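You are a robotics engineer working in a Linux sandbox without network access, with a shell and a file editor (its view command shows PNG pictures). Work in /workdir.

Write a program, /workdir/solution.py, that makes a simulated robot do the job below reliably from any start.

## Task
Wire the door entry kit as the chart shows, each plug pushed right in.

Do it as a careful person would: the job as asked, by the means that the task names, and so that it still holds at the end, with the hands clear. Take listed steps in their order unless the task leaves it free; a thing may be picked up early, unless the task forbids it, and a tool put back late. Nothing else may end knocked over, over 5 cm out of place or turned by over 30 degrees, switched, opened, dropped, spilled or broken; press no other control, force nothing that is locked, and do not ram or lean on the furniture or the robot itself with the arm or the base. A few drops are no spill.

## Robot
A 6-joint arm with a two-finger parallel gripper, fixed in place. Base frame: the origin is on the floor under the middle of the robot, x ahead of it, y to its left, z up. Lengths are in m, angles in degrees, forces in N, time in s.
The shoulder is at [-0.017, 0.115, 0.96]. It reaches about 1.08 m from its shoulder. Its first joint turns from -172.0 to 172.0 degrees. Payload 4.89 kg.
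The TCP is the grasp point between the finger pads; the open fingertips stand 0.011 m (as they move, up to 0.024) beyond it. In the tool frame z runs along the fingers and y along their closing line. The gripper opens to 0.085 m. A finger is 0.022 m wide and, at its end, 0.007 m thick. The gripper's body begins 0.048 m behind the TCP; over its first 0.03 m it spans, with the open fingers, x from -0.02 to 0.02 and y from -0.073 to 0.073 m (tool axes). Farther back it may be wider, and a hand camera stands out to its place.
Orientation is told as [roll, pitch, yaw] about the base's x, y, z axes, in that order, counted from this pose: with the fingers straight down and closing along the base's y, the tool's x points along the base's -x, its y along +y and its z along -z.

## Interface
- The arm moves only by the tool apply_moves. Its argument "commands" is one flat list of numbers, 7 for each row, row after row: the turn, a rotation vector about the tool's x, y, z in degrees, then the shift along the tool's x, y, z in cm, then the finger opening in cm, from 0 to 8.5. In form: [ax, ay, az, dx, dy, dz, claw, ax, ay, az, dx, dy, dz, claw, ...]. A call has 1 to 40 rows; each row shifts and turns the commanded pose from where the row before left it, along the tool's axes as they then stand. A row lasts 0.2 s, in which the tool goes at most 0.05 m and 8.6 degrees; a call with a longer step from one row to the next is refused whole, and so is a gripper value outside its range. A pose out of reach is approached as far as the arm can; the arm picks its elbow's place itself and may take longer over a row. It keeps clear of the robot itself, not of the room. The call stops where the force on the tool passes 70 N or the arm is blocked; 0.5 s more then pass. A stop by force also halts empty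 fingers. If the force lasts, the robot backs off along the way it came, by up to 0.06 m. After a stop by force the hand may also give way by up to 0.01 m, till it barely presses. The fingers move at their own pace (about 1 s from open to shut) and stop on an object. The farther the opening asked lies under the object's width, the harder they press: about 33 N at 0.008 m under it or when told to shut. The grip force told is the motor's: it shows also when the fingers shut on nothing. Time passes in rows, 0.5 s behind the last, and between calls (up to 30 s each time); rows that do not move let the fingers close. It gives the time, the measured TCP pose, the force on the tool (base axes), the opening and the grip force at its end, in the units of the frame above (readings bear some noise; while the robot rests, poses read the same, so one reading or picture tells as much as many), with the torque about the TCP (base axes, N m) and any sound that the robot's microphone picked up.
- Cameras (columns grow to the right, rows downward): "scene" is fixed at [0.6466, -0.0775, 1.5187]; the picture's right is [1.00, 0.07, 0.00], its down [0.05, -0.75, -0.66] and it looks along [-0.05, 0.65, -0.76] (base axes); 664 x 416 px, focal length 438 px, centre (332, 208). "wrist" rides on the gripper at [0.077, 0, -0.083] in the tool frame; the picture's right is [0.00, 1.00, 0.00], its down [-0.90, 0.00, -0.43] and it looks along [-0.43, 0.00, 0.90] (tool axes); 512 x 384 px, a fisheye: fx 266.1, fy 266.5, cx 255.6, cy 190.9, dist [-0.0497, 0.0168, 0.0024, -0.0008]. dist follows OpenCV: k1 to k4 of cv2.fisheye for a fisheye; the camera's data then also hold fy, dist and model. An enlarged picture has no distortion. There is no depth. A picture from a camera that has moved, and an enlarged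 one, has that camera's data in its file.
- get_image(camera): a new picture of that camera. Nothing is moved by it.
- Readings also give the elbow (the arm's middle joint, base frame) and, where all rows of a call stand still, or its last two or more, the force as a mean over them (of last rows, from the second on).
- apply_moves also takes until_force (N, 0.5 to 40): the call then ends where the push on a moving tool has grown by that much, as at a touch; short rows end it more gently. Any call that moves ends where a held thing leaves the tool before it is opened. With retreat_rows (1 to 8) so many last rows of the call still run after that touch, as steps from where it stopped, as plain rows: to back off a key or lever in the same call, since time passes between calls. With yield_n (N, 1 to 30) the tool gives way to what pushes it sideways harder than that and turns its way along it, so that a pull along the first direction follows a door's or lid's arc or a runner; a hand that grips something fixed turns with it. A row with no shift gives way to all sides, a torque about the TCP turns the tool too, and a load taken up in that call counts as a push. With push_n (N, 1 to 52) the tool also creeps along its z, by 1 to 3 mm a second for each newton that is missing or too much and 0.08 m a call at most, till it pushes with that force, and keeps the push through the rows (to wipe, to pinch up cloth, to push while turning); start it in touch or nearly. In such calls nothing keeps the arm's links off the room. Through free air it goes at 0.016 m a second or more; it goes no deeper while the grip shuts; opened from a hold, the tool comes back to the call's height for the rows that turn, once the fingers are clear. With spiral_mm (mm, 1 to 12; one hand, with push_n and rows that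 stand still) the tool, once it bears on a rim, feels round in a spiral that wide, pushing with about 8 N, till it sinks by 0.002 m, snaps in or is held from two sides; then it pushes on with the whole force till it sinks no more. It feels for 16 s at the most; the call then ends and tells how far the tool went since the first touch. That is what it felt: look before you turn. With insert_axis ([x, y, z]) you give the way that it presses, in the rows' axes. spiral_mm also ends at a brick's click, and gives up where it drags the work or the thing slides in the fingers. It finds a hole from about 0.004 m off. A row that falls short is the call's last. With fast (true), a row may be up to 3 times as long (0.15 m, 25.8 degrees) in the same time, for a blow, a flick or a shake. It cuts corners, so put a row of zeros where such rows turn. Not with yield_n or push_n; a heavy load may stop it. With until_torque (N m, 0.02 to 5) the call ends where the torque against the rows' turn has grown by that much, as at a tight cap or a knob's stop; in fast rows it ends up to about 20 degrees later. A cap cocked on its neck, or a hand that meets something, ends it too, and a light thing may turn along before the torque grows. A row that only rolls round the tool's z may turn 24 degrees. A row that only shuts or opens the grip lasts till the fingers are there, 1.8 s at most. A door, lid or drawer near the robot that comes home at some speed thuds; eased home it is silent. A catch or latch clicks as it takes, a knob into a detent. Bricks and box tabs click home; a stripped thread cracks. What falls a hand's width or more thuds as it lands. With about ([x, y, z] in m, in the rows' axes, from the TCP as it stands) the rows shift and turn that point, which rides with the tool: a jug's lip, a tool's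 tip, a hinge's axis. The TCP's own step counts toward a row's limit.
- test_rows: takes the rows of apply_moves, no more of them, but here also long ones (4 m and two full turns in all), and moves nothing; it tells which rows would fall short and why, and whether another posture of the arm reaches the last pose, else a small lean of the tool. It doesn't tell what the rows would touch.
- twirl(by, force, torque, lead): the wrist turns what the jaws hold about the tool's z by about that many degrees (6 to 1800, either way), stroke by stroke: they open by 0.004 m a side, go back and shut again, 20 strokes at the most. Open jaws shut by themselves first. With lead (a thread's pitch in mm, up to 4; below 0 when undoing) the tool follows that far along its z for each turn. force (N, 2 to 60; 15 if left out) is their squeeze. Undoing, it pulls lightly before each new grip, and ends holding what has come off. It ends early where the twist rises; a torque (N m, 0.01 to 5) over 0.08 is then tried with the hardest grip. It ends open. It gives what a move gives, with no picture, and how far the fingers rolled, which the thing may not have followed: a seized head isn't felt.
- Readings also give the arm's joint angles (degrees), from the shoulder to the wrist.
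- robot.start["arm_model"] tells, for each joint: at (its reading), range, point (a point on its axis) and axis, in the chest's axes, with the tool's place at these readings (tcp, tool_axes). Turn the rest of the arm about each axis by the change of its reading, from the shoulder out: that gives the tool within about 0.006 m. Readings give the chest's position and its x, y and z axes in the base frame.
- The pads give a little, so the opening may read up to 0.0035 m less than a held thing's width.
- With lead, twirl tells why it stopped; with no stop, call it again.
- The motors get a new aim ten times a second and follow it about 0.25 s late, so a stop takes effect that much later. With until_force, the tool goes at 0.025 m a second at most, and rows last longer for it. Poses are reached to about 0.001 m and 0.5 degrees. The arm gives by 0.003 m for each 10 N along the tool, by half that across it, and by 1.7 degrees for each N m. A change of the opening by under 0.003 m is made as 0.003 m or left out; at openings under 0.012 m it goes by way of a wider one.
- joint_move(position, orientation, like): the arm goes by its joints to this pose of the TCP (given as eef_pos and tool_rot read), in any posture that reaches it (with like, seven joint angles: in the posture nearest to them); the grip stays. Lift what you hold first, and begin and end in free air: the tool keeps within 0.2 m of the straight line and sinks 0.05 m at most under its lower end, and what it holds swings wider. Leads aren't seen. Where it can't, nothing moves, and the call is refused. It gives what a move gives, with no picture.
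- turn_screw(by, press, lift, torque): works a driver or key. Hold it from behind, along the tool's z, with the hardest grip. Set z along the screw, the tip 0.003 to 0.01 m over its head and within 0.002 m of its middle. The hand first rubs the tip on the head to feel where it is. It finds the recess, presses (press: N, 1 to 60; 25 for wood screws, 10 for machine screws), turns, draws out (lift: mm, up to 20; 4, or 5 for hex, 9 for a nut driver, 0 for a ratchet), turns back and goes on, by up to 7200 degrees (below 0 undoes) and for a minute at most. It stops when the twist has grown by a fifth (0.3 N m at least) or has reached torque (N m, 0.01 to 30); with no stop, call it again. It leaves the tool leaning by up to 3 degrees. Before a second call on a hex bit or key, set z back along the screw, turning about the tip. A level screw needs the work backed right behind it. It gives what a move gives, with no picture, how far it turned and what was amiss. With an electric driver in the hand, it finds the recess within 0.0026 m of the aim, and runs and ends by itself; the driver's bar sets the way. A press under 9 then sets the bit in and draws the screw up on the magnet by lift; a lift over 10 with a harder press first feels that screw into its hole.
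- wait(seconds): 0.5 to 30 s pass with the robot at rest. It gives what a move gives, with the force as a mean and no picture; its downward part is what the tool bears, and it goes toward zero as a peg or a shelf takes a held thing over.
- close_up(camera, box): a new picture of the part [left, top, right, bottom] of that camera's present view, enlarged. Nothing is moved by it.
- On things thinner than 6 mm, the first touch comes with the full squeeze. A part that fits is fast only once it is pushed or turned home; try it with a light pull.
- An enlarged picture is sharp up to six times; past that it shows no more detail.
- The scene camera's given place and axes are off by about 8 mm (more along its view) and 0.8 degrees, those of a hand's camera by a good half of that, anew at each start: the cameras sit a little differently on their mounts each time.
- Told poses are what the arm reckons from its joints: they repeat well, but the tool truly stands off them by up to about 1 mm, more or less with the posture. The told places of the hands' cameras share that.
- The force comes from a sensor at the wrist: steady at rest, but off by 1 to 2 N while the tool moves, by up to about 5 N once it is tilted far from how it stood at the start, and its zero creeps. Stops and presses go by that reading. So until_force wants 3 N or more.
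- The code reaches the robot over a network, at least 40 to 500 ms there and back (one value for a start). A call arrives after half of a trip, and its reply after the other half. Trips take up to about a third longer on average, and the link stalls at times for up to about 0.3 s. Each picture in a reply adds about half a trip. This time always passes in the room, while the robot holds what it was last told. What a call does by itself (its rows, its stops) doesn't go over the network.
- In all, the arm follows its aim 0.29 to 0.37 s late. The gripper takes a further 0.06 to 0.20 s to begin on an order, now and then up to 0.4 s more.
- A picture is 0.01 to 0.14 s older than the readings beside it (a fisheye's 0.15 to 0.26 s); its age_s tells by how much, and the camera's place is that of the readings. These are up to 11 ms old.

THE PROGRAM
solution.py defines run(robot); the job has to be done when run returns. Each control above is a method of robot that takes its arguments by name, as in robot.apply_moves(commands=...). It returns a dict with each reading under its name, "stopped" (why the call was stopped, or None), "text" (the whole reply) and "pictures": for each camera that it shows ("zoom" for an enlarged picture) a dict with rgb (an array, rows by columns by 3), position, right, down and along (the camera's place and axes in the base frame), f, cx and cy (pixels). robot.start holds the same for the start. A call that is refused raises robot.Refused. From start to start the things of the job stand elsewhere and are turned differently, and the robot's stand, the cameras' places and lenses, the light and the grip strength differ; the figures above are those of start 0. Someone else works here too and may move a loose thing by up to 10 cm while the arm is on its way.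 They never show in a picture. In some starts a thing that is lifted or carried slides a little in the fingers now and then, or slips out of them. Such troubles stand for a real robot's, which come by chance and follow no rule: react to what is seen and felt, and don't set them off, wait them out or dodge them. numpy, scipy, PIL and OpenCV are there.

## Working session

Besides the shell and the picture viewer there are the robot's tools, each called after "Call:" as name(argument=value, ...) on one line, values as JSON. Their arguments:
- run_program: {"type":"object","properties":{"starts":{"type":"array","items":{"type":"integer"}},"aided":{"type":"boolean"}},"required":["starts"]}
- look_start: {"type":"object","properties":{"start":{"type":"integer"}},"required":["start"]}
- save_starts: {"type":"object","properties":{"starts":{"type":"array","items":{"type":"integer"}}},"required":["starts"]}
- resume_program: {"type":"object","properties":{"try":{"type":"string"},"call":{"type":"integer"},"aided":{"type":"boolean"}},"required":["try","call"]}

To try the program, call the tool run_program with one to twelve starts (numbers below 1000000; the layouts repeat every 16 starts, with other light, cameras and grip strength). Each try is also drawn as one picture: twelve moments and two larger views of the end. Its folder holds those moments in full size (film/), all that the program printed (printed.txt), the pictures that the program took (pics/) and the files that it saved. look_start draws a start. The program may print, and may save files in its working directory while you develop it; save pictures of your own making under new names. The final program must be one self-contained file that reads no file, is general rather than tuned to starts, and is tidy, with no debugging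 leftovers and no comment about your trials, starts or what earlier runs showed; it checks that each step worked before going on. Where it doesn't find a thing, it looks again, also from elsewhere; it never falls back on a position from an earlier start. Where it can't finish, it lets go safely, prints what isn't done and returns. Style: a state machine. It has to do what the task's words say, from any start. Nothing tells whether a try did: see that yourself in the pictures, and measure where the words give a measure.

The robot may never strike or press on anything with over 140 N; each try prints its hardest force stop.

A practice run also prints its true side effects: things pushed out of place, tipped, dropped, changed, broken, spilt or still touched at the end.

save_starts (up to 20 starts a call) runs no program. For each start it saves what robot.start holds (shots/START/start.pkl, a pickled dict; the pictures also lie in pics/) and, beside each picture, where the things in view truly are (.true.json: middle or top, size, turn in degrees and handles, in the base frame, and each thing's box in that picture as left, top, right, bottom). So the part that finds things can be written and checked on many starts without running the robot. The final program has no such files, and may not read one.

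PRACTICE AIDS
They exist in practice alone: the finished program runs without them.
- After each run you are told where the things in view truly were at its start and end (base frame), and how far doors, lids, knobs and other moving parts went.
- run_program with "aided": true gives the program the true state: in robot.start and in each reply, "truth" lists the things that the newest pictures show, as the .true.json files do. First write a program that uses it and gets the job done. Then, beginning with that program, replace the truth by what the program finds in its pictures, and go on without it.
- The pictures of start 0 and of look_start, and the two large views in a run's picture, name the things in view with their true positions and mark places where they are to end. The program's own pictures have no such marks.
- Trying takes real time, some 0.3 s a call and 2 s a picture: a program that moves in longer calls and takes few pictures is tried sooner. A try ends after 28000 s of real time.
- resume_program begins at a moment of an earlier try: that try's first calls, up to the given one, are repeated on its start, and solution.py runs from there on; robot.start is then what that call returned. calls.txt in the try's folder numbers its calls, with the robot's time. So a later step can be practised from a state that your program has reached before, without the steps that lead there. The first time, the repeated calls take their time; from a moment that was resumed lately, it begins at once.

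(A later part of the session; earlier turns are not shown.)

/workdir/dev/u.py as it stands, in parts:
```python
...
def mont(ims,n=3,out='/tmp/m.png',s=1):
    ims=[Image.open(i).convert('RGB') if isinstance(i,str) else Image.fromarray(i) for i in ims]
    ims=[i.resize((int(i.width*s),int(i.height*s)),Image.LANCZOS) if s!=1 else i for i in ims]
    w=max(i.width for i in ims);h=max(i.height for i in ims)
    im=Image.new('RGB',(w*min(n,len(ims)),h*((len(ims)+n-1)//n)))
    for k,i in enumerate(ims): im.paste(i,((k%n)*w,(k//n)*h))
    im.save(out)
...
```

```bash
cd /workdir && cat src/65_cord.py src/70_plan.py src/75_grasp.py
```

```text
# ---------------------------------------------------------------- following cords

def trace_cord(views, colour, plugs):
    """The cord's way over the table between its plugs, and the colours of the leads that hide it."""
    index = COLOURS.index(colour)
    ends = np.array([plug.outer([-PLUG_END, 0, 0]) for plug in plugs])
    cell = 0.00125
    low = np.array([ends[:, 0].min() - 0.16, -0.42])
    floor = lattice(np.arange(low[0], ends[:, 0].max() + 0.16, cell), np.arange(low[1], 0.06, cell), [0.004])[:, :, 0]
    labels = np.full(floor.shape[:2], UNSEEN)
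    for view in sorted(views, key=lambda view: abs(view.camera.p[0] - ends[:, 0].mean()))[:2]:
        labels = np.where(labels == UNSEEN, view.sample(view.labels, floor, smooth=False, outside=UNSEEN), labels)
    cost = np.select([labels == index, labels == NOTHING, labels == UNSEEN], [1.0, 25.0, 5.0], 8.0).ravel()
    number = np.arange(cost.size).reshape(labels.shape)
    pairs = [(number[1:], number[:-1], 1), (number[:, 1:], number[:, :-1], 1),
             (number[1:, 1:], number[:-1, :-1], 1.41), (number[1:, :-1], number[:-1, 1:], 1.41)]
    heads, tails = (np.concatenate([pair[k].ravel() for pair in pairs]) for k in (0, 1))
    weights = np.concatenate([length * (cost[a] + cost[b]).ravel() for a, b, length in pairs])
    first, last = number[tuple(np.clip((ends[:, :2] - low) / cell, 0, np.array(labels.shape) - 1).astype(int).T)]
    previous = dijkstra(coo_matrix((weights, (heads, tails)), (cost.size,) * 2), False, first, True)[1]
    way = [last]
    while way[-1] != first:
        way.append(previous[way[-1]])
    crossed = np.bincount(labels.ravel()[way], minlength=len(COLOURS))
    above = {other for k, other in enumerate(COLOURS) if k != index and crossed[k] >= 2}
    return ndimage.gaussian_filter1d(floor.reshape(-1, 3)[way[::-1], :2], 5, axis=0, mode="nearest"), above


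def cord_end(views, colour, at_edge):
    """Where a cord leads off the table's edge, or else comes nearest the kit; x points that way."""
    floor = lattice(np.arange(-0.45, 0.45, 0.002), np.arange(TABLE_EDGE, -0.03, 0.002), [0.003]).reshape(-1, 3)
    votes = sum(view.sample(view.labels, floor, smooth=False, outside=UNSEEN) == COLOURS.index(colour) for view in views)
    cord = floor[votes >= 2]
    if not len(cord):
        return None
    if at_edge and cord[:, 1].min() < TABLE_EDGE + 0.02:
        return Pose(cord[cord[:, 1].argmin()], turn("z", -90))
    return Pose(cord[cord[:, 1].argmax()], turn("z", 90))


# ---------------------------------------------------------------- choosing the order

def seat(name):
    """The pose of a plug that is right in."""
    return Pose(socket(name) - [0, BODY_HALF[0], 0], turn("z", 90))


def in_socket(plug, name):
    """Whether the plug's pin is at least part way in a socket."""
    along, *across = seat(name).inner(plug.p)
    return along > -0.007 and np.hypot(*across) < 0.006 and plug.R[1, 0] > 0.95


def span(colour):
    return sorted(SOCKET_X[name] for name in CHART[colour])


def wired_loop(colour):
    """How a lead will hang, seen from above, once both plugs are in."""
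    left, right = span(colour)
    radius = (right - left) / 2
    straight = BODY_HALF[0] + PLUG_END + (CORD_LENGTH - np.pi * radius) / 2
    angles = np.linspace(0, np.pi, 60)
    arc = np.column_stack([left + radius - radius * np.cos(angles), -straight - radius * np.sin(angles)])
    return np.vstack([np.linspace([left, 0], arc[0], 12), arc, np.linspace(arc[-1], [right, 0], 12)])


def hindrance(colour, plug):
    """How much a lead, once it is wired, gets in the way of the fingers at a loose plug."""
    depth = cv2.pointPolygonTest((wired_loop(colour) * 1000).astype(np.float32), tuple(plug.p[:2] * 1000), True) / 1000
    return 0.5 * (depth > 0) + (abs(depth) < 0.025) * np.interp(plug.p[1], [-0.12, -0.05], [2.0, 8.0])


def best_order(loose, above):
    """The order of the loose leads in which they get least in each other's way: upper ones first."""
    covers = {(first, later): np.array([hindrance(first, plug) for plug in loose[later]] or [0.0])
              for first in COLOURS for later in loose}

    def trouble(order):
        total = 0.0
        for rank, colour in enumerate(order):
            cover = sum(covers[first, colour] * (first not in order[rank:]) for first in COLOURS)
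            total += cover.min() + 0.25 * cover.max() + 2.0 * len(above.get(colour, set()) & set(order[rank:]))
        return total

    log("order", *[(o, round(trouble(o), 1)) for o in [min(itertools.permutations(loose), key=trouble)]], {k: v for k, v in above.items() if v})  #D
    return min(itertools.permutations(loose), key=trouble)


# ---------------------------------------------------------------- planning a grasp

class Surroundings:
    """Height maps of what lies around a plug, in a level frame under its middle (x toward its pin)."""

    CELL = 0.00125

    def __init__(self, views, colour, plug, taken, reach):
        self.plug = plug
        self.frame = Pose([plug.p[0], plug.p[1], 0.0], turn("z", heading(plug.R[:, 0])))
        heights = np.arange(0.002, 0.062, 0.0015)
        local = lattice(np.arange(-reach, 0.075, self.CELL), np.arange(0.02 - reach, reach - 0.0199, self.CELL), heights)
        points = self.frame.outer(local)
        labels = np.array([view.sample(self.swollen(view), points, smooth=False, outside=UNSEEN) for view in views])
        colours = labels.min(axis=0)
        agree = (labels == colours).sum(axis=0)
        unseen = (labels == UNSEEN).sum(axis=0)
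        solid = (colours < NOTHING) & (agree >= 2) & (agree + unseen == len(views))
        own = colours == COLOURS.index(colour)
        itself = own & (np.abs(local[..., 1]) < 0.012) & (np.abs(local[..., 0]) < PLUG_END)
        itself |= (colours == WHITE) & inside_plug(plug.inner(points), 0.004)
        solid &= ~itself
        self.x, self.y = local[:, :, 0, 0], local[:, :, 0, 1]
        self.cord = local[solid & own & (heights < 0.009)]
        self.top = (solid * heights).max(axis=2)
        self.foreign_top = ((solid & ~own) * heights).max(axis=2)
        self.unknown = (unseen[:, :, heights < 0.02] >= len(views) - 1).mean(axis=2) > 0.5
        ground = points[:, :, 0]
        self.fixed_top = np.where((np.abs(ground[..., 0]) < 0.36) & (ground[..., 1] > -0.007), BOARD_TOP, 0.0)
        self.fixed_top[(np.abs(ground[..., 0]) < 0.338) & (ground[..., 1] > -0.001)] = UNIT_TOP
        for name in taken:
            self.fixed_top[(np.abs(ground[..., 0] - SOCKET_X[name]) < 0.008) & (ground[..., 1] > -0.032)] = UNIT_TOP
            self.fixed_top[(np.abs(ground[..., 0] - SOCKET_X[name]) < 0.004) & (ground[..., 1] > -0.052)] = UNIT_TOP

    @staticmethod
    def swollen(view):
        """The view's labels with the leads a little wider, so that the views agree on thin cords."""
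        return np.where(view.labels == NOTHING, cv2.erode(view.labels, disc(view.picture["f"] / 300)), view.labels)

    def swept(self, start, end, inner, outer):
        """The cells that the fingers' strip inner < |y| < outer covers on a way along x or y."""
        (x0, y0), (x1, y1) = np.minimum(start, end), np.maximum(start, end)
        along = (self.x > x0 - FINGER_HALF_WIDTH - 0.001) & (self.x < x1 + FINGER_HALF_WIDTH + 0.0005)
        return along & (self.y > y0 - outer) & (self.y < y1 + outer) & ~((self.y > y1 - inner) & (self.y < y0 + inner))

    def way_cost(self, landing, grip, opening, floor, lean):
        """The trouble of landing there, moving over the plug's axis, and sliding along it to the grip."""
        inner, outer = opening / 2 - 0.001, opening / 2 + FINGER_THICKNESS + 0.001
        on_axis, end = (landing[0], 0.0), (grip, 0.0)
        plug_top = self.plug.p[2] + BODY_HALF[2]
        level = plug_top + 0.002 if landing[1] else floor
        overhang = (landing[0] - np.tan(np.radians(lean)) * 0.03, landing[1])
        across = self.swept(landing, on_axis, -1, outer)
        lanes = self.swept(on_axis, end, inner, outer)
        if (self.fixed_top[across] > level).any() or (self.fixed_top[self.swept(on_axis, end, -1, outer)] > floor).any():
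            return np.inf
        tall = self.top > floor + 0.002
        high = self.foreign_top > plug_top + 0.007
        cost = 1.0 * (self.top > level + 0.002)[self.swept(landing, landing, inner, outer)].sum()
        cost += 1.0 * (self.foreign_top > max(level, self.plug.p[2]) + 0.002)[self.swept(landing, landing, -1, inner)].sum()
        cost += 0.7 * high[self.swept(landing, overhang, -1, outer + 0.003)].sum()
        cost += 0.1 * self.unknown[self.swept(landing, landing, -1, outer)].sum()
        if landing[1]:
            cost += 3 + 1.0 * (tall & ~high)[self.swept(on_axis, on_axis, inner, outer)].sum()
        cost += 0.04 * (tall & ~high)[lanes].sum()
        cost += 0.25 * (tall & ~high)[self.swept(end, end, BODY_HALF[1] + 0.001, inner)].sum()
        return cost + 80 * (abs(landing[0] - grip) + abs(landing[1]))

    def best_way(self, lean):
        """(cost, landing, grip, opening, floor) of the least troubled way to the plug.

        grip is the place along the plug, floor the height of the fingertips' lowest corner.
        """
        bottom = self.plug.p[2] - BODY_HALF[2]
        styles = [(cost_a + cost_b + cost_c, grip, opening, bottom + lift)
                  for grip, cost_a in ((-0.002, 0.0), (0.002, 0.6), (-0.007, 1.0))
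                  for opening, cost_b in ((0.023, 0.0), (0.019, 0.8))
                  for lift, cost_c in ((0.0013, 0.0), (0.0052, 2.0))]
        ways = [(cost + self.way_cost((grip, 0.0), grip, *rest, lean), (grip, 0.0), grip, *rest)
                for cost, grip, *rest in styles]
        if min(ways)[0] > 3:
            landings = [(x, 0.0) for x in np.arange(-0.066, 0.056, 0.004)]
            landings += [(x, y) for x in (-0.04, -0.025, -0.012, -0.002, 0.012)
                         for y in (-0.042, -0.034, -0.026, -0.018, -0.01, 0.01, 0.018, 0.026, 0.034, 0.042)]
            ways += [(1 + cost + self.way_cost(landing, *rest, lean), landing, *rest)
                     for landing in landings for cost, *rest in styles]
        return min(ways)

    def way_out(self, landing, grip):
        """How far the gripped plug has to back out from under cords before it is lifted."""
        nose = (self.x > min(landing[0], grip)) & (self.x < PLUG_END + 0.002) & (np.abs(self.y) < 0.009)
        over = nose & (self.foreign_top > self.plug.p[2] + 0.002)
        if landing[0] > grip or not over.any():
            return 0.0
        return PLUG_END + 0.006 - max(self.x[over].min(), grip)

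    def cord_grip(self):
        """(cost, frame) of the freest place to pinch the cord on the table, x toward the plug."""
        best = (np.inf, None)
        for spot in self.cord[::max(1, len(self.cord) // 120)]:
            piece = self.cord[np.linalg.norm((self.cord - spot)[:, :2], axis=1) < 0.012, :2]
            middle = piece.mean(axis=0)
            spread, axes = np.linalg.eigh((piece - middle).T @ (piece - middle) / len(piece))
            if spread[0] > 0.0026 ** 2 or spread[1] < 0.005 ** 2 or np.hypot(*middle) < PLUG_END + 0.012:
                continue
            place = Pose([*middle, 0.0], turn("z", heading(axes[:, 1] * -np.sign(axes[:, 1] @ middle))))
            cells = np.abs(place.inner(np.dstack([self.x, self.y, 0 * self.x])))
            under = (cells[..., 0] < FINGER_HALF_WIDTH + 0.002) & (cells[..., 1] < 0.009 + FINGER_THICKNESS)
            cost = 0.3 * (self.foreign_top > 0)[under].sum() + 0.1 * self.unknown[under].sum() + 50 * np.hypot(*middle)
            if cost < best[0] and not self.fixed_top[under].any():
                best = (cost, self.frame @ place)
        return best


def pinch_pose(frame, place, floor, lean):
    """The hand's pose with the middle of its fingertips over place and their lowest corner at floor."""
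    axes = hand_axes(0.0, lean)
    tips = np.array([*place, floor + FINGER_HALF_WIDTH * abs(np.sin(np.radians(lean)))])
    return frame @ Pose(tips - axes[:, 2] * FINGER_TIP, axes)


def roll_in_hand(hold):
    return np.degrees(np.arctan2(-hold.R[1, 2], hold.R[1, 1]))


def squared_up(hold, width):
    """A plug's pose in the tool frame once the pads have centred it; a wide grip holds it by its edges."""
    ahead = hold.R[:, 0] * [1, 0, 1]
    ahead /= np.linalg.norm(ahead)
    roll = np.degrees(np.arcsin(min(1.0, width / (2 * np.hypot(*BODY_HALF[1:]))))) - 45
    roll = np.sign(roll_in_hand(hold)) * roll if roll > 3 else 0.0
    return Pose(hold.p * [1, 0, 1], np.transpose([ahead, [0, 1, 0], np.cross(ahead, [0, 1, 0])]) @ turn("x", roll))


def bare_table(views, colour):
    """Places in front of the kit where a plug can be laid, and how far each is from the other leads."""
    cell = 0.002
    floor = lattice(np.arange(-0.4, 0.4, cell), np.arange(TABLE_EDGE, -0.08, cell), [0.0])[:, :, 0]
    busy = np.abs(floor[..., 0]) > 0.395
    for view in views:
        labels = view.sample(view.labels, floor + 0.005 * UP, smooth=False, outside=UNSEEN)
        busy |= (labels < NOTHING) & (labels != COLOURS.index(colour)) & (np.abs(floor[..., 0] - view.camera.p[0]) < 0.12)
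    strip = np.abs(floor[..., 1] + 0.167) < 0.042
    return floor[strip], np.minimum(ndimage.distance_transform_edt(~busy) * cell, 0.045)[strip]


def free_spot(views, colour, near, tethers):
    """A bare place on the table close to near, within the cord's reach of the sockets in tethers."""
    places, merit = bare_table(views, colour)
    merit -= 0.1 * np.linalg.norm((places - near)[:, :2], axis=1)
    for name in tethers:
        merit -= np.linalg.norm(places - socket(name), axis=1) > 0.26
    return places[merit.argmax()]


def gate(name):
    """The place on the table over which a plug turns in toward its socket."""
    return np.array([SOCKET_X[name], -0.09, 0.0])


def layout(views, colour):
    """The socket that a lead goes to first, and a bare place toward the second one for its other plug."""
    places, room = bare_table(views, colour)
    options = []
    for first, second in itertools.permutations(CHART[colour]):
        away = places - gate(first)
        merit = room - 0.4 * np.abs(np.linalg.norm(away, axis=1) - 0.25)
        merit -= away[:, 0] * (SOCKET_X[second] - SOCKET_X[first]) < 0
        options.append((merit.max(), first, places[merit.argmax()]))
    return max(options)[1:]
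```

```bash
cd /workdir && cat src/60_plug.py; cat dev/dbg.py dev/resume.py dev/at.sh dev/u.py; ls runs | tail -20
```

```text
# ---------------------------------------------------------------- finding plugs

def boot_radius(x):
    return np.interp(x, [-PLUG_END, -BODY_HALF[0]], [0.003, 0.0045])


def inside_plug(points, margin=0.0):
    """Which points (plug frame) lie in its body, pin, boot or first bit of cord."""
    x, radius = points[..., 0], np.hypot(points[..., 1], points[..., 2])
    thickness = np.select([x > 0, x > -PLUG_END], [PIN_RADIUS, boot_radius(x)], CORD_RADIUS)
    round_parts = (x < PLUG_END + margin) & (x > -PLUG_END - 0.012) & (radius < thickness + margin)
    return round_parts | (np.abs(points) < BODY_HALF + margin).all(axis=-1)


def plug_outline(eye, with_pin):
    """Points of a plug's outline as seen from eye, and their outward normals (plug frame)."""
    corners = box_corners([-1, 1], [-1, 1], [-1, 1]) * (BODY_HALF - BODY_ROUNDING)
    screen = np.linalg.svd(eye[None])[2]
    seen = (corners - eye) @ screen.T
    hull = cv2.convexHull((1000 * seen[:, 1:] / seen[:, :1]).astype(np.float32), returnPoints=False).ravel()
    starts, ends = corners[hull], corners[np.roll(hull, 1)]
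    outward = np.cross(ends - starts, eye - starts)
    outward *= (np.sign((outward * starts).sum(axis=1)) / np.linalg.norm(outward, axis=1))[:, None]
    points, normals = [], []
    for start, end, normal, following in zip(starts, ends, outward, np.roll(outward, 1, axis=0)):
        for share in np.linspace(0, 1, 3 + int(np.linalg.norm(end - start) / 0.0018)):
            points.append(start + share * (end - start) + BODY_ROUNDING * normal)
            normals.append(normal)
        for share in (0.25, 0.5, 0.75) if normal @ following < 0.5 else ():
            blend = normal + share * (following - normal)
            normals.append(blend / np.linalg.norm(blend))
            points.append(end + BODY_ROUNDING * normals[-1])
    sideways = np.array([0, -eye[2], eye[1]]) / np.hypot(eye[1], eye[2])
    for x, side in itertools.product(np.arange(-0.0245, -0.016, 0.001), (1, -1)):
        points.append([x, 0, 0] + side * boot_radius(x) * sideways)
        normals.append(side * sideways)
    points, normals = np.array(points), np.array(normals)
    sights = (points - eye) / np.linalg.norm(eye)
    lines = (points + 0.0012 * normals)[:, None] + sights[:, None] * np.arange(-0.03, 0.03, 0.001)[:, None]
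    clear = ~(inside_plug(lines, 0.0003) & (with_pin | (lines[..., 0] < BODY_HALF[0]))).any(axis=1)
    return points[clear], normals[clear]


def outline_offsets(view, index, pose, reach):
    """How far outside a plug's modelled outline its colour ends: (points, normals, offsets, trust, seen)."""
    points, normals = plug_outline(pose.inner(view.camera.p), index == WHITE)
    steps = np.linspace(-reach, reach, 41)
    labels = view.sample(view.labels, pose.outer(points[:, None] + normals[:, None] * steps[:, None]),
                         smooth=False, outside=UNSEEN)
    own = labels == index
    edge = np.cumsum(own - 0.5 - 0.45 * (steps > reach / 2) * np.maximum.accumulate(~own & (steps > 0), axis=1), axis=1).argmax(axis=1)
    rows = np.arange(len(edge))
    beyond = labels[rows, np.minimum(edge + 3, 40)]
    trust = (own[rows, edge] & (edge < 39)) * np.select([beyond == NOTHING, beyond == UNSEEN], [1.0, 0.0], 0.25)
    seen = (labels[:, np.abs(steps) < 0.0008] != UNSEEN).all(axis=1)
    return points, normals, steps[edge] + reach / 40, trust, seen


def fit_plug(views, index, pose, slack, reaches=(0.005, 0.004, 0.003, 0.002, 0.002)):
    """Fits a plug's pose to its outline in the views. Gives the pose and the share that matches.

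    slack is how far the pose may be off: shifts (m) and turns (degrees) along its own axes.
    """
    start = pose
    stiffness = np.diag(0.0007 / np.array([*slack[:3], *np.radians(slack[3:]), 0.0003])) ** 2
    for reach in reaches:
        found = [outline_offsets(view, index, pose, reach) for view in views]
        points, normals, offsets, trust, seen = (np.concatenate(column) for column in zip(*found))
        slopes = np.column_stack([normals, np.cross(points, normals), np.ones(len(points))])
        back = pose.inverse() @ start
        pull = stiffness @ [*back.p, *Rotation.from_matrix(back.R).as_rotvec(), 0.0]
        change = np.zeros(7)
        for scale in np.array([1.0, 0.4, 0.2, 0.15]) * reach:
            weights = trust / (1 + ((offsets - slopes @ change) / scale) ** 2)
            change = np.linalg.solve(slopes.T * weights @ slopes + stiffness, slopes.T * weights @ offsets + pull)
        pose = pose @ Pose(change[:3], Rotation.from_rotvec(change[3:6]).as_matrix())
    fit_plug.last = (change[6], points, normals, offsets - slopes @ change, trust)  #D
    matched = seen & (trust > 0) & (np.abs(offsets - slopes @ change) < 0.0008)
    return pose, matched.mean() / max(seen.mean(), 0.4)


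def body_offset(view, index, pose):
    """How far ahead and aside of pose a plug's body shows from behind; None if it doesn't show."""
    cell = 0.0001
    along, across = np.arange(-0.05, 0.045, cell), np.arange(-0.0105, 0.0106, cell)
    plane = pose.outer(lattice(along, across, [0.0])[:, :, 0])
    own = view.sample(view.labels, plane, smooth=False, outside=UNSEEN) == index
    left, right = np.where(own, across, -1).max(axis=1), np.where(own, across, 1).min(axis=1)
    body = ndimage.binary_opening((left > 0.005) & (right < -0.005), np.ones(80))
    if not body.any():
        return None
    eye = pose.inner(view.camera.p)
    points = plug_outline(eye, False)[0]
    shadows = (eye + (points - eye) * (eye[2] / (eye[2] - points[:, 2]))[:, None])[np.abs(points[:, 1]) > 0.0044, 0]
    rear = along[body.argmax()] - shadows.min()
    beside_pin = view.sample(view.rgb.astype(np.float32), plane)[:, np.abs(np.abs(across) - 0.0038) < 0.001]
    change = np.linalg.norm(ndimage.gaussian_filter1d(beside_pin.mean(axis=1), 4, axis=0, order=1), axis=1)
    offsets = along - shadows.max()
    front = offsets[(change * (np.abs(offsets - rear - 0.001) < 0.002)).argmax()]
    aside = np.clip(np.median((left + right)[body][20:80]) / 2, -0.001, 0.001)
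    body_offset.last = np.array([rear, front, aside])  #D
    return np.array([(rear + front) / 2, aside, 0.0])


def plug_pattern():
    """Points that are a plug's colour, and points around them that are not (plug frame)."""
    body = box_corners(np.linspace(-0.013, 0.013, 6), [-0.005, 0.0, 0.005], [-0.004, 0.004])
    tail = box_corners(np.arange(-0.034, -0.017, 0.0015), [0.0], [0.0])
    around = np.vstack([box_corners(np.linspace(-0.013, 0.013, 4), [-0.014, 0.014], [0.0]),
                        box_corners([-0.032, -0.027, -0.022], [-0.008, 0.008], [0.0]),
                        box_corners([0.023, 0.029, 0.033], [-0.005, 0.005], [0.0]),
                        box_corners([0.029, 0.032, 0.035, 0.038], [-0.0015, 0.0015], [0.0])])
    return np.vstack([body, tail]), around


PLUG_ON, PLUG_OFF = plug_pattern()


def plug_scores(views, index, centres, axes):
    """How well plugs at these centres and axes explain the views, from below 0 to 1."""
    on, off = (centres[..., None, :] + points @ np.swapaxes(axes, -1, -2) for points in (PLUG_ON, PLUG_OFF))
    total, seen = 0.0, 0.0
    for view in views:
        labels = view.sample(view.labels, on, smooth=False, outside=UNSEEN)
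        spill = view.sample(view.labels, off, smooth=False, outside=UNSEEN) == index
        total = total + (labels == index).mean(axis=-1) - (labels == NOTHING).mean(axis=-1) - 0.6 * spill.mean(axis=-1)
        seen = seen + 0.5 * (labels != UNSEEN).mean(axis=-1) + 0.5 * np.isin(labels, [index, NOTHING]).mean(axis=-1)
    return total / np.maximum(seen, 1.2)


def thick_spots(view, index):
    """Rays to the places where a lead's colour is too wide for a cord."""
    pixel = view.camera.p[2] / view.picture["f"]
    mask = cv2.morphologyEx((view.labels == index).astype(np.uint8), cv2.MORPH_CLOSE, disc(0.005 / pixel))
    mask &= view.labels != NOTHING
    depth = cv2.GaussianBlur(cv2.distanceTransform(mask, cv2.DIST_L2, 5), (0, 0), view.picture["f"] / 130)
    rays = []
    while depth.max() * pixel > 0.0028 and len(rays) < 6:
        row, column = np.unravel_index(depth.argmax(), depth.shape)
        cv2.circle(depth, (int(column), int(row)), int(0.014 / pixel), 0, -1)
        ray = view.ray(column, row)
        if -ray[2] > 0.6 * np.linalg.norm(ray):
            rays.append(ray / -ray[2])
    return rays


def find_plugs(views, colour, least_score):
    """The poses of what looks like a plug of one colour in the views, best first."""
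    index = COLOURS.index(colour)
    axes = turn("z", np.arange(0, 360, 10.0)[:, None])
    slides = np.array([-0.009, -0.0045, 0.0, 0.0045, 0.009])[:, None, None] * axes[:, :, 0]
    heights = np.arange(0.007, 0.062, 0.006)
    found = []
    for view in views:
        for ray in thick_spots(view, index):
            line = view.camera.p + np.outer(view.camera.p[2] - heights, ray)
            if any(score > 0.75 and np.linalg.norm(line - pose.p, axis=1).min() < 0.014 for score, pose in found):
                continue
            near = sorted(views, key=lambda other: np.linalg.norm(other.camera.p - line[0]))[:3]
            centres = line[:, None, None] + slides
            scores = plug_scores(near, index, centres, axes) - 1.5 * centres[..., 2]
            best = np.unravel_index(scores.argmax(), scores.shape)
            if scores[best] < least_score - 0.2:
                continue
            pose, match = fit_plug(near, index, Pose(centres[best], axes[best[2]]), [0.005, 0.005, 0.004, 12, 10, 15])
            score = 0.6 * plug_scores(near, index, pose.p, pose.R) + 0.4 * match
            on_kit = pose.p[1] > -0.008 and abs(pose.p[0]) < 0.34 and pose.p[2] < UNIT_TOP + 0.004
            if score > least_score and not on_kit and pose.p[1] < 0.03:
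                found.append((score, pose))
    plugs = []
    for score, pose in sorted(found, key=lambda item: -item[0]):
        if all(np.linalg.norm(pose.p - other.p) > 0.012 and not inside_plug(other.inner(pose.p), 0.003) for other in plugs):
            pose.score = score  #D
            plugs.append(pose)
    return plugs



import pickle, time
np.set_printoptions(suppress=True, linewidth=200)
_LOG = []
def log(*a):
    if __name__ == "sol": return print(*a)
    if not _LOG: _LOG.append(open("log.txt", "w", buffering=1))
    print(*a, file=_LOG[0])
def dump(name, obj):
    if __name__ != "sol": pickle.dump(obj, open(name + ".pkl", "wb"))
def show(p):
    return "[%.1f %.1f %.1f | %.1f %.1f %.1f%s]" % (*(p.p * 1000), *Rotation.from_matrix(p.R).as_euler("ZYX", degrees=True), " s%.2f" % p.score if hasattr(p, "score") else "")
class Spy:
    def __init__(s, robot):
        s.r = robot; s.start = robot.start; s.Refused = robot.Refused; s.calls = 0; s.pics = 0; s.t0 = time.time(); s.clock = 0; s.truth = None
        if RESUME:
            s.calls = RESUME[0]; s.start = RESUME[1]["start"]; w = s.start["pictures"]["wrist"]; w["rgb"] = np.zeros(w["rgb"], np.uint8)
    def __getattr__(s, name):
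        def call(**kw):
            r = getattr(s.r, name)(**kw); s.calls += 1; s.pics += bool(r.get("pictures")); s.clock = r.get("clock", s.clock)
            if r.get("pictures"): s.truth = r.get("truth")
            if r.get("heard") and "snap" not in str(r["heard"]): log("HEARD", r["heard"])
            return r
        return call
    def stamp(s): return "call %d pic %d t %.0f real %.0f" % (s.calls, s.pics, s.clock, time.time() - s.t0)
def note(job, view):
    pickle.dump((job.robot.pics, job.arm.frame.p, job.arm.frame.R, job.mount, view.hand.p, view.hand.R, view.opening, job.white), open("views.pkl", "ab"))
def true(job, near):
    T = [(job.arm.frame.inner(x["centre"]), x["tilt"]) for x in job.robot.truth or [] if x["name"].endswith(" plug")]
    T = [(np.linalg.norm(p - near.p), ((p - near.p) * 1000).round(1).tolist(), t) for p, t in T]
    return "T%s %s" % min(T)[1:] if T and min(T)[0] < 0.02 else ""
RESUME = None
KEEP = "mount white seated pushed_again tries searches troubles phantoms looks".split()
def checkpoint(job, state):
    log(state.__name__, job.robot.stamp())
    if state.__name__ == "survey":
        d = {k: getattr(job, k) for k in KEEP}
        d["poses"] = [(p.p, p.R) for p in (job.arm.frame, job.arm.base_aim)]; d["opening"] = job.arm.opening
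        st = dict(job.robot.start); w = dict(st["pictures"]["wrist"]); w["rgb"] = w["rgb"].shape; st["pictures"] = {"wrist": w}; st.pop("truth", None)
        d["start"] = st
        pickle.dump((job.robot.calls, d), open("check.pkl", "ab"))
def resumed(job, state):
    if RESUME is None: return state
    d = RESUME[1]
    for k in KEEP:
        if k in d: setattr(job, k, d[k])
    job.tries = {k: min(v, 2) for k, v in job.tries.items()}
    job.arm.frame, job.arm.base_aim = (Pose(*p) for p in d["poses"]); job.arm.opening = d["opening"]; job.arm.reply = job.robot.r.start
    return job.survey
import sys,pickle,base64,subprocess
d,call=sys.argv[1],int(sys.argv[2])
f=open('runs/%s/check.pkl'%d,'rb');L=[]
try:
    while True: L.append(pickle.load(f))
except EOFError: pass
r=[x for x in L if x[0]<=call][-1]
open('/tmp/res.py','w').write('import base64\nRESUME=pickle.loads(base64.b64decode(%r))\n'%base64.b64encode(pickle.dumps(r)))
subprocess.run(['python3','dev/build.py','/tmp/res.py']);print('resume at call',r[0])
#!/bin/bash
# at.sh run from to
awk -v a=$2 -v b=$3 '/^[a-z_]+ call/{c=$3} c>=a&&c<=b' runs/$1/log.txt | sed -E 's/ t [0-9]+ real [0-9]+//; s/the force on the tool changed by as much as?/F/' | cut -c1-${4:-150}
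import json,glob,numpy as np,cv2
from PIL import Image
def load(f):
    d=json.load(open(f[:-4]+'.json'))
    d={k:(np.array(v) if isinstance(v,list) else v) for k,v in d.items()}
    d['rgb']=np.array(Image.open(f).convert('RGB'))
    return d
def ray(p,u,v):
    d=p['right']*(u-p['cx'])/p['f']+p['down']*(v-p['cy'])/p['f']+p['along']
    return d/np.linalg.norm(d)
def onz(p,u,v,z):
    d=ray(p,u,v); return p['position']+d*(z-p['position'][2])/d[2]
def mont(ims,n=3,out='/tmp/m.png',s=1):
    ims=[Image.open(i).convert('RGB') if isinstance(i,str) else Image.fromarray(i) for i in ims]
    ims=[i.resize((int(i.width*s),int(i.height*s)),Image.LANCZOS) if s!=1 else i for i in ims]
    w=max(i.width for i in ims);h=max(i.height for i in ims)
    im=Image.new('RGB',(w*min(n,len(ims)),h*((len(ims)+n-1)//n)))
    for k,i in enumerate(ims): im.paste(i,((k%n)*w,(k//n)*h))
    im.save(out)
from scipy.spatial.transform import Rotation as Rot
def corrected(p,c):
    M=np.array([p['right'],p['down'],p['along']]).T
    q=dict(p); q['position']=p['position']+M@c[:3]
    M=M@Rot.from_rotvec(c[3:6]).as_matrix()
    q['right'],q['down'],q['along']=M.T
    if len(c)>6:
        q['f']=p['f']*(1+c[6])
        if 'fy' in p: q['fy']=p['fy']*(1+c[6])
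    return q
def proj(p,X):
    d=(np.asarray(X)-p['position'])@np.array([p['right'],p['down'],p['along']]).T
    if 'dist' in p:
        r=np.hypot(d[...,0],d[...,1])+1e-12; th=np.arctan2(r,d[...,2]); k=p['dist']
        s=th*(1+k[0]*th**2+k[1]*th**4+k[2]*th**6+k[3]*th**8)/r
        return np.stack([p['cx']+p['f']*s*d[...,0],p['cy']+p['fy']*s*d[...,1]],-1)
    return np.stack([p['cx']+p['f']*d[...,0]/d[...,2],p['cy']+p['f']*d[...,1]/d[...,2]],-1)
def warp(p,o,a,b,na,nb):
    A,B=np.meshgrid(np.arange(-na,na+1),np.arange(-nb,nb+1))
    uv=proj(p,o+A[...,None]*a+B[...,None]*b).astype(np.float32)
    return cv2.remap(p['rgb'],uv[...,0],uv[...,1],cv2.INTER_CUBIC)

def pic(d,i):
    L=sorted(glob.glob(d+'/pics/*.png'),key=lambda f:(int(f.split('/')[-1].split('_')[0]),f))
    return L[i+1]
013_start5
013_start6
013_start7
013_start9
014_start1
014_start11
014_start3
014_start6
015_start16
015_start18
015_start20
015_start21
015_start23
015_start24
015_start25
015_start26
015_start28
015_start29
015_start30
015_start31
```

```bash
cd /workdir && python3 dev/sum.py '015_*'; dev/at.sh 015_start20 350 440 | grep -v "^   [a-z]* \[" | head -90
```

```text
== 015_start16 finish call 702 pic 234 t 1412 real 1689 | All six leads are wired. | Fmax 21.4 grip ['30.0']
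    o:5, o:STR, b:REA slid[1.2, 3.8, -0.0]T[-0.3, -0.1, -0.5] 90@119/41 feel-3.1, b:3, w:SOU, w:6, g:KEY, g:4, r:1 <S 4: F b>@334/106 put_down@336/107 <S 4: F b>@336/107 back_off@338/107, r:1 <S 3: F b>@369/119 put_down@371/120 <S 3: F b>@371/120 back_off@373/120, r:1 <S 3: F b>@404/132 put_down@406/133 <S 3: F b>@406/133 <S 23: F>@406/133 back_off@408/133, r:1 <S 4: F b>@438/145 put_down@440/146 <S 4: F b>@440/146 back_off@442/146, r:1 <S 3: F b>@473/158 put_down@475/159 <S 3: F b>@475/159 back_off@477/159, r:1 <S 3: F b>@508/171 put_down@510/172 <S 3: F b>@510/172 back_off@512/172, r:1, r:POW, y:2, y:EXI
== 015_start18 finish call 600 pic 195 t 1075 real 1289 | All six leads are wired. | Fmax 21.9 grip ['24.5']
    r:1, r:POW, o:5, o:STR, w:6, w:SOU width0.0189 back_off@241/78, w:SOU width0.0191 back_off@265/87, w:SOU width0.0191 put_down@293/97 back_off@295/97, w:SOU, b:REA, b:3, g:4, g:KEY tug@453/147 back_off@459/147, g:KEY, y:EXI, y:2
== 015_start20 finish call 779 pic 266 t 1562 real 1779 | All six leads are wired. | Fmax 22.3 grip ['38.3']
    r:1, r:POW, b:3, b:REA, o:5 <S 2: F b>@181/61 put_down@182/61 back_off@184/61, o:5, o:STR, y:2, y:EXI, w:6 <S 4: F b>@364/118 put_down@366/119 <S 5: F b>@366/119 back_off@368/119 <S 4: the>@369/119, w:6 <S 5: F b>@399/131 put_down@400/131 <S 17: F>@400/131 back_off@402/131, w:6 <HEARD thud>@433/143 <S 2: the held thing left the t>@433/143 put_down@435/144 LOST@435/144 back_off@435/144, w:6 <S 3: F b>@465/156 put_down@467/157 <S 4: F b>@467/157 back_off@469/157, w:6 <S 3: F b>@494/166 put_down@496/167 <S 3: F b>@496/167 back_off@498/167 <STOP  of 6 [-0.5 -6.7  5.3] [>@499/167, w:6 <S 3: F b>@529/179 put_down@531/180 <S 3: F b>@531/180 back_off@533/180 <STOP  of 6 [ 0.8 -7.1  5.4] [->@534/180, w:6 tug@557/191 back_off@563/191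, w:6 <HEARD thud>@587/200 <S 3: the held thing left the t>@587/200 put_down@589/201 LOST@589/201 back_off@589/201, w:6, w:SOU, g:KEY, g:4
== 015_start21 finish call 493 pic 156 t 927 real 1129 | All six leads are wired. | Fmax 21.7 grip ['27.7']
    r:1, r:POW, w:6, w:SOU, b:REA, b:3, g:KEY, g:4, y:EXI, y:2, o:5, o:STR
== 015_start23 finish call 491 pic 156 t 1003 real 1148 | All six leads are wired. | Fmax 20.9 grip ['40.5']
    r:1, r:POW, o:5, o:STR, w:SOU, w:6, b:REA, b:3, g:4, g:KEY, y:EXI, y:2
== 015_start24 finish call 549 pic 176 t 983 real 1187 | All six leads are wired. | Fmax 19.7 grip ['38.7']
    r:POW, r:1, w:6, w:SOU, b:REA, b:3, g:KEY w11.7 w11.0 back_off@264/85, g:KEY w12.1 w12.9 tug@288/96 back_off@293/96, g:KEY, g:4, y:EXI, y:2, o:5, o:STR
== 015_start25 finish call 486 pic 156 t 928 real 1080 | All six leads are wired. | Fmax 19.8 grip ['34.9']
    o:5, o:STR, w:6, w:SOU, b:3, b:REA, r:POW, r:1, g:KEY, g:4, y:EXI, y:2
== 015_start26 finish call 696 pic 265 t 1188 real 1361 | Not done: white lead to SOUNDER | Fmax 17.9 grip ['33.6']
    o:5, o:STR, w:6, w:SOU, w:SOU, w:SOU, w:SOU, w:SOU, w:SOU, w:SOU, w:SOU <STOP  of 6 [ 7.9  2.5 -0.9] [->@263/109, w:SOU, w:SOU, w:SOU, w:SOU, w:SOU, w:SOU, w:SOU, g:KEY, g:4, r:1, r:POW, b:3, b:REA, y:EXI, y:2
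== 015_start28 finish call 560 pic 182 t 1119 real 1332 | All six leads are wired. | Fmax 20.7 grip ['33.8']
    w:6 slid[-3.3, -1.8, -0.0]@48/20 feel0.4, w:SOU, g:KEY, g:4, r:1, r:POW, b:3, b:REA, y:EXI, y:2, o:STR <S 3: F b>@412/130 put_down@414/131 <S 4: F b>@414/131 back_off@416/131, o:STR <S 2: F b>@441/140 put_down@443/141 <S 3: F b>@443/141 back_off@445/141, o:5 slid[3.9, 6.6, 0.7]T[0.7, 4.7, 0.3] 90@482/154 feel-1.4, o:STR
== 015_start29 finish call 490 pic 159 t 863 real 1105 | All six leads are wired. | Fmax 21.4 grip ['34.6']
    r:POW, r:1, o:5, o:STR, w:SOU, w:6, b:3, b:REA, g:4, g:KEY, y:EXI, y:2
== 015_start30 finish call 513 pic 164 t 1030 real 1159 | All six leads are wired. | Fmax 18.9 grip ['31.6']
    w:6, w:SOU, r:POW, r:1, b:REA, b:3, g:4, g:KEY, o:STR, o:5 tug@366/116 back_off@371/116, o:5, y:2, y:EXI
== 015_start31 finish call 493 pic 156 t 999 real 1101 | All six leads are wired. | Fmax 19.5 grip ['39.4']
    r:POW, r:1, w:6, w:SOU, b:REA, b:3, g:4, g:KEY, o:STR, o:5, y:2, y:EXI
grasp call 358 pic 117
  between [-0.8 -97.2 7.6 | 88.1 -1.1 -1.6] 0.85
  grip 0.014 38.9 -2
lift call 363 pic 118
hoist call 364 pic 118
STOP row 4: F of 18 [  39.    14.3 -283.9] [-1.4  2.4 -3.9]
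put_down call 366 pic 119
  PUTDOWN [-0.012 -0.152  0.   ]
STOP row 5: F of 9 [ 2.8 38.  28.2] [-2.1  2.8 -2.5]
back_off call 368 pic 119
survey call 369 pic 119
STOP row 4: the force on the tool passed its limit at  of 10 [264.2  33.3 -64.8] [18.9  9.3 -6.7]
choose call 380 pic 124
order (('white', 'green'), np.float64(8.3)) {'green': {'red'}, 'white': {'blue'}}
CHOOSE white port 6 [ 0.324 -0.178  0.   ]
inspect call 380 pic 124
  inspect [-10.4 -110.0 7.4 | 99.3 -1.5 -3.6 s0.94] 
  way 2.3 [-18.    0.   -2.   23.    1.7] lean 1.5
  inspect [-99.0 -93.1 7.8 | 88.6 4.3 14.5 s0.88] 
  way 6.7 [-34.    0.   -2.   19.    2.1] lean 0.0
grasp call 392 pic 130
  between [-8.9 -105.3 7.6 | 94.1 -1.8 -2.5] 0.46
  grip 0.0143 32.9 -3
lift call 399 pic 131
STOP row 5: F of 12 [ -2.    8.  -66.6] [-1.6  2.  -0.7]
put_down call 400 pic 131
  PUTDOWN [-0.006 -0.138  0.   ]
STOP row 17: the force on the tool changed by as much  of 17 [0.3 0.9 3.2] [-1.2  0.5  1. ]
back_off call 402 pic 131
survey call 403 pic 131
choose call 414 pic 136
order (('white', 'green'), np.float64(8.4)) {}
CHOOSE white port 6 [ 0.324 -0.178  0.   ]
inspect call 414 pic 136
  inspect [-14.0 -104.7 7.6 | 110.9 -1.9 -2.5 s0.92] 
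  way 0.0 [-2.   0.  -2.  23.   1.9] lean 1.9
  inspect [-98.1 -94.4 7.7 | 103.1 -1.1 -2.7 s0.93] T[1.1, -1.0, -1.4] 90
  way 4.8 [-22.   0.  -2.  19.   2.] lean 1.1
grasp call 426 pic 142
  between [-97.5 -95.6 7.7 | 103.4 -1.1 -3.2] 1.0
  grip 0.014 38.5 -3
lift call 432 pic 143
hoist call 433 pic 143
HEARD thud
STOP row 2: the held thing left the tool; the commande of 18 [ -30.6   -7.8 -297.6] [-1.5 -0.1  0.1]
put_down call 435 pic 144
  LOST
back_off call 435 pic 144
survey call 436 pic 144
```

```bash
cd /workdir && dev/at.sh 015_start16 318 372 | grep -v "^   [a-z]* \[" | head -40; cat > /tmp/a.py <<'E'
from dev.u import *
ims=[]
for d,ids in (('runs/015_start16',[102,104,105,106,107]),('runs/015_start20',[117,118,119])):
    for i in ids:
        f=pic(d,i); im=Image.open(f).convert('RGB'); print(f,im.size)
        if 'scene' in f: im=im.crop((170,60,500,310))
        ims.append(np.array(im.resize((480,int(480*im.height/im.width)),Image.LANCZOS)))
mont(ims,4)
E
PYTHONPATH=. python3 /tmp/a.py
```

```text
grasp call 328 pic 105
  between [-197.3 -78.6 6.9 | 65.5 -0.7 -0.1] 1.0
  grip 0.0141 29.9 0
lift call 333 pic 106
hoist call 334 pic 106
STOP row 4: F of 19 [ -48.1   26.9 -278.2] [ 0.8  2.6 -4.2]
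put_down call 336 pic 107
  PUTDOWN [-0.256 -0.13   0.   ]
STOP row 4: F of 8 [55.3 35.  36. ] [ 3.4  2.1 -4. ]
back_off call 338 pic 107
survey call 339 pic 107
choose call 350 pic 112
order (('red', 'yellow'), np.float64(2.2)) {'red': {'blue'}}
CHOOSE red port 1 [-0.33 -0.16  0.  ]
inspect call 350 pic 112
  inspect [-82.2 -105.9 6.8 | 53.0 -1.1 -0.6 s0.88] T[-0.7, -0.0, -0.2] 90
  way 6.1 [ -2.  -26.   -2.   23.    1.1] lean 1.1
  inspect [-200.4 -91.7 7.2 | 64.2 -0.5 0.1 s0.97] T[-1.5, -0.3, -0.3] 90
  way 3.6 [18.   0.  -2.  23.   1.5] lean 0.5
grasp call 362 pic 118
  between [-82.2 -105.7 6.8 | 53.1 -1.2 -0.3] 1.0
  grip 0.0141 29.8 0
lift call 368 pic 119
hoist call 369 pic 119
STOP row 3: F of 18 [  31.5  -12.3 -290. ] [ 0.8  4.9 -4.6]
put_down call 371 pic 120
  PUTDOWN [-0.14  -0.194  0.   ]
STOP row 3: F of 7 [27.7 55.  28. ] [ 1.4  6.8 -5.8]Traceback (most recent call last):
  File "/tmp/a.py", line 1, in <module>
    from dev.u import *
  File "/workdir/dev/u.py", line 1, in <module>
    import json,glob,numpy as np,cv2
ModuleNotFoundError: No module named 'cv2'
```

View /tmp/m.png

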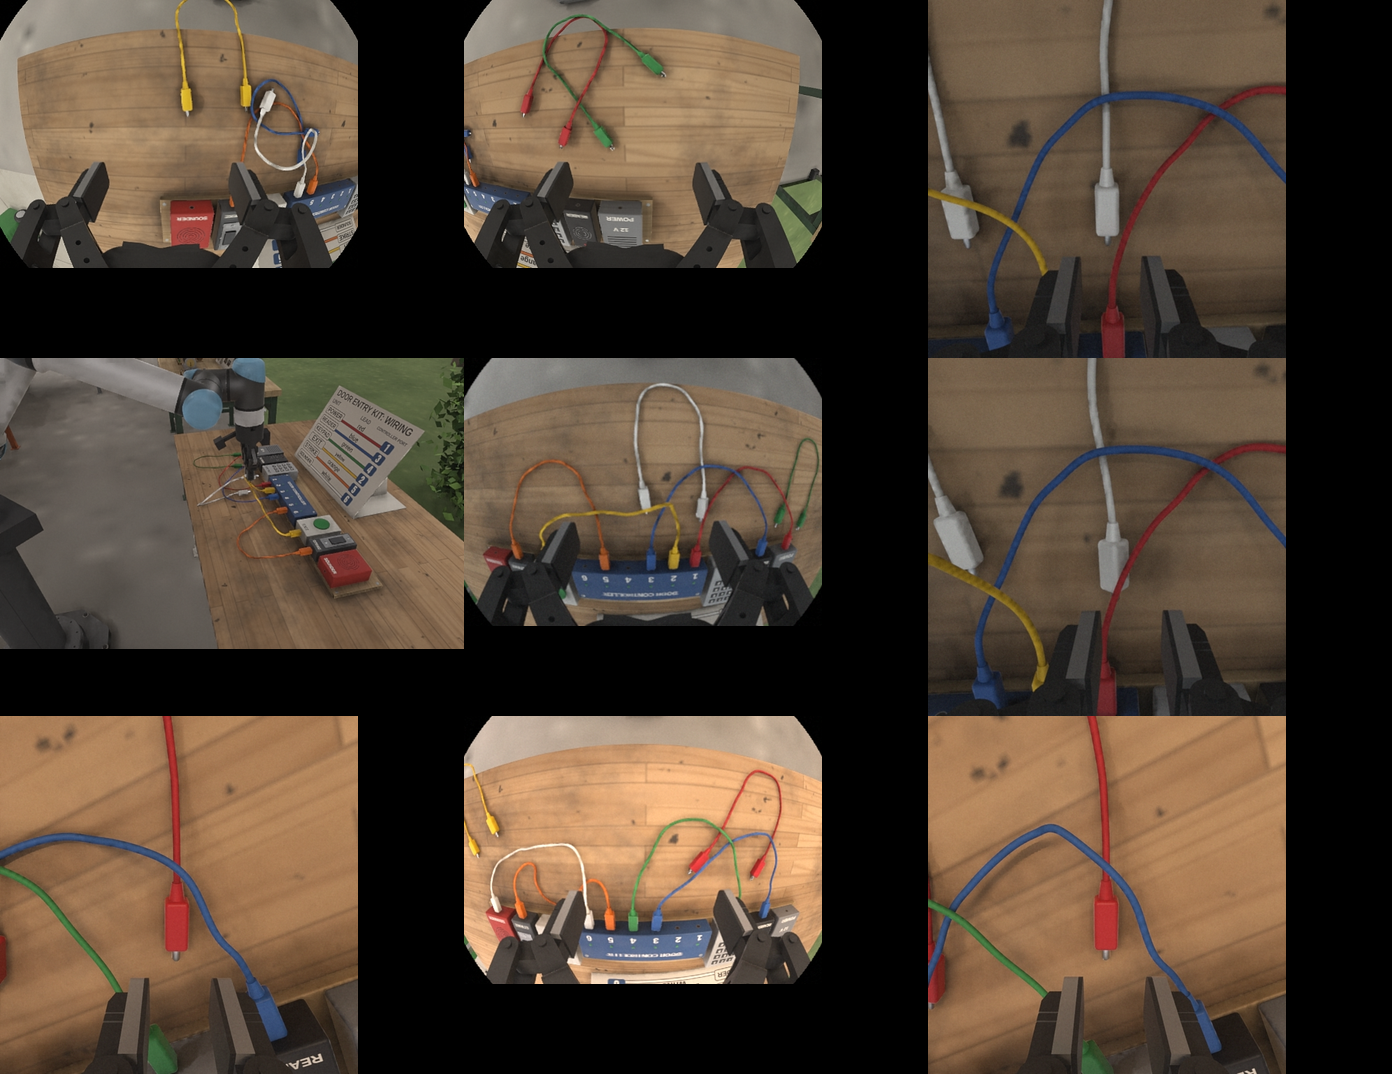

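```bash
cd /workdir && echo $PYTHONPATH; PYTHONPATH=.:$PYTHONPATH python3 /tmp/a.py
```

```text
runs/015_start16/pics/365_zoom.png (512, 512)
runs/015_start16/pics/370_zoom.png (512, 512)
runs/015_start16/pics/372_zoom.png (512, 512)
runs/015_start16/pics/376_zoom.png (512, 512)
runs/015_start16/pics/380_scene.png (664, 416)
runs/015_start20/pics/404_zoom.png (512, 512)
runs/015_start20/pics/408_zoom.png (512, 512)
runs/015_start20/pics/413_scene.png (664, 416)
```

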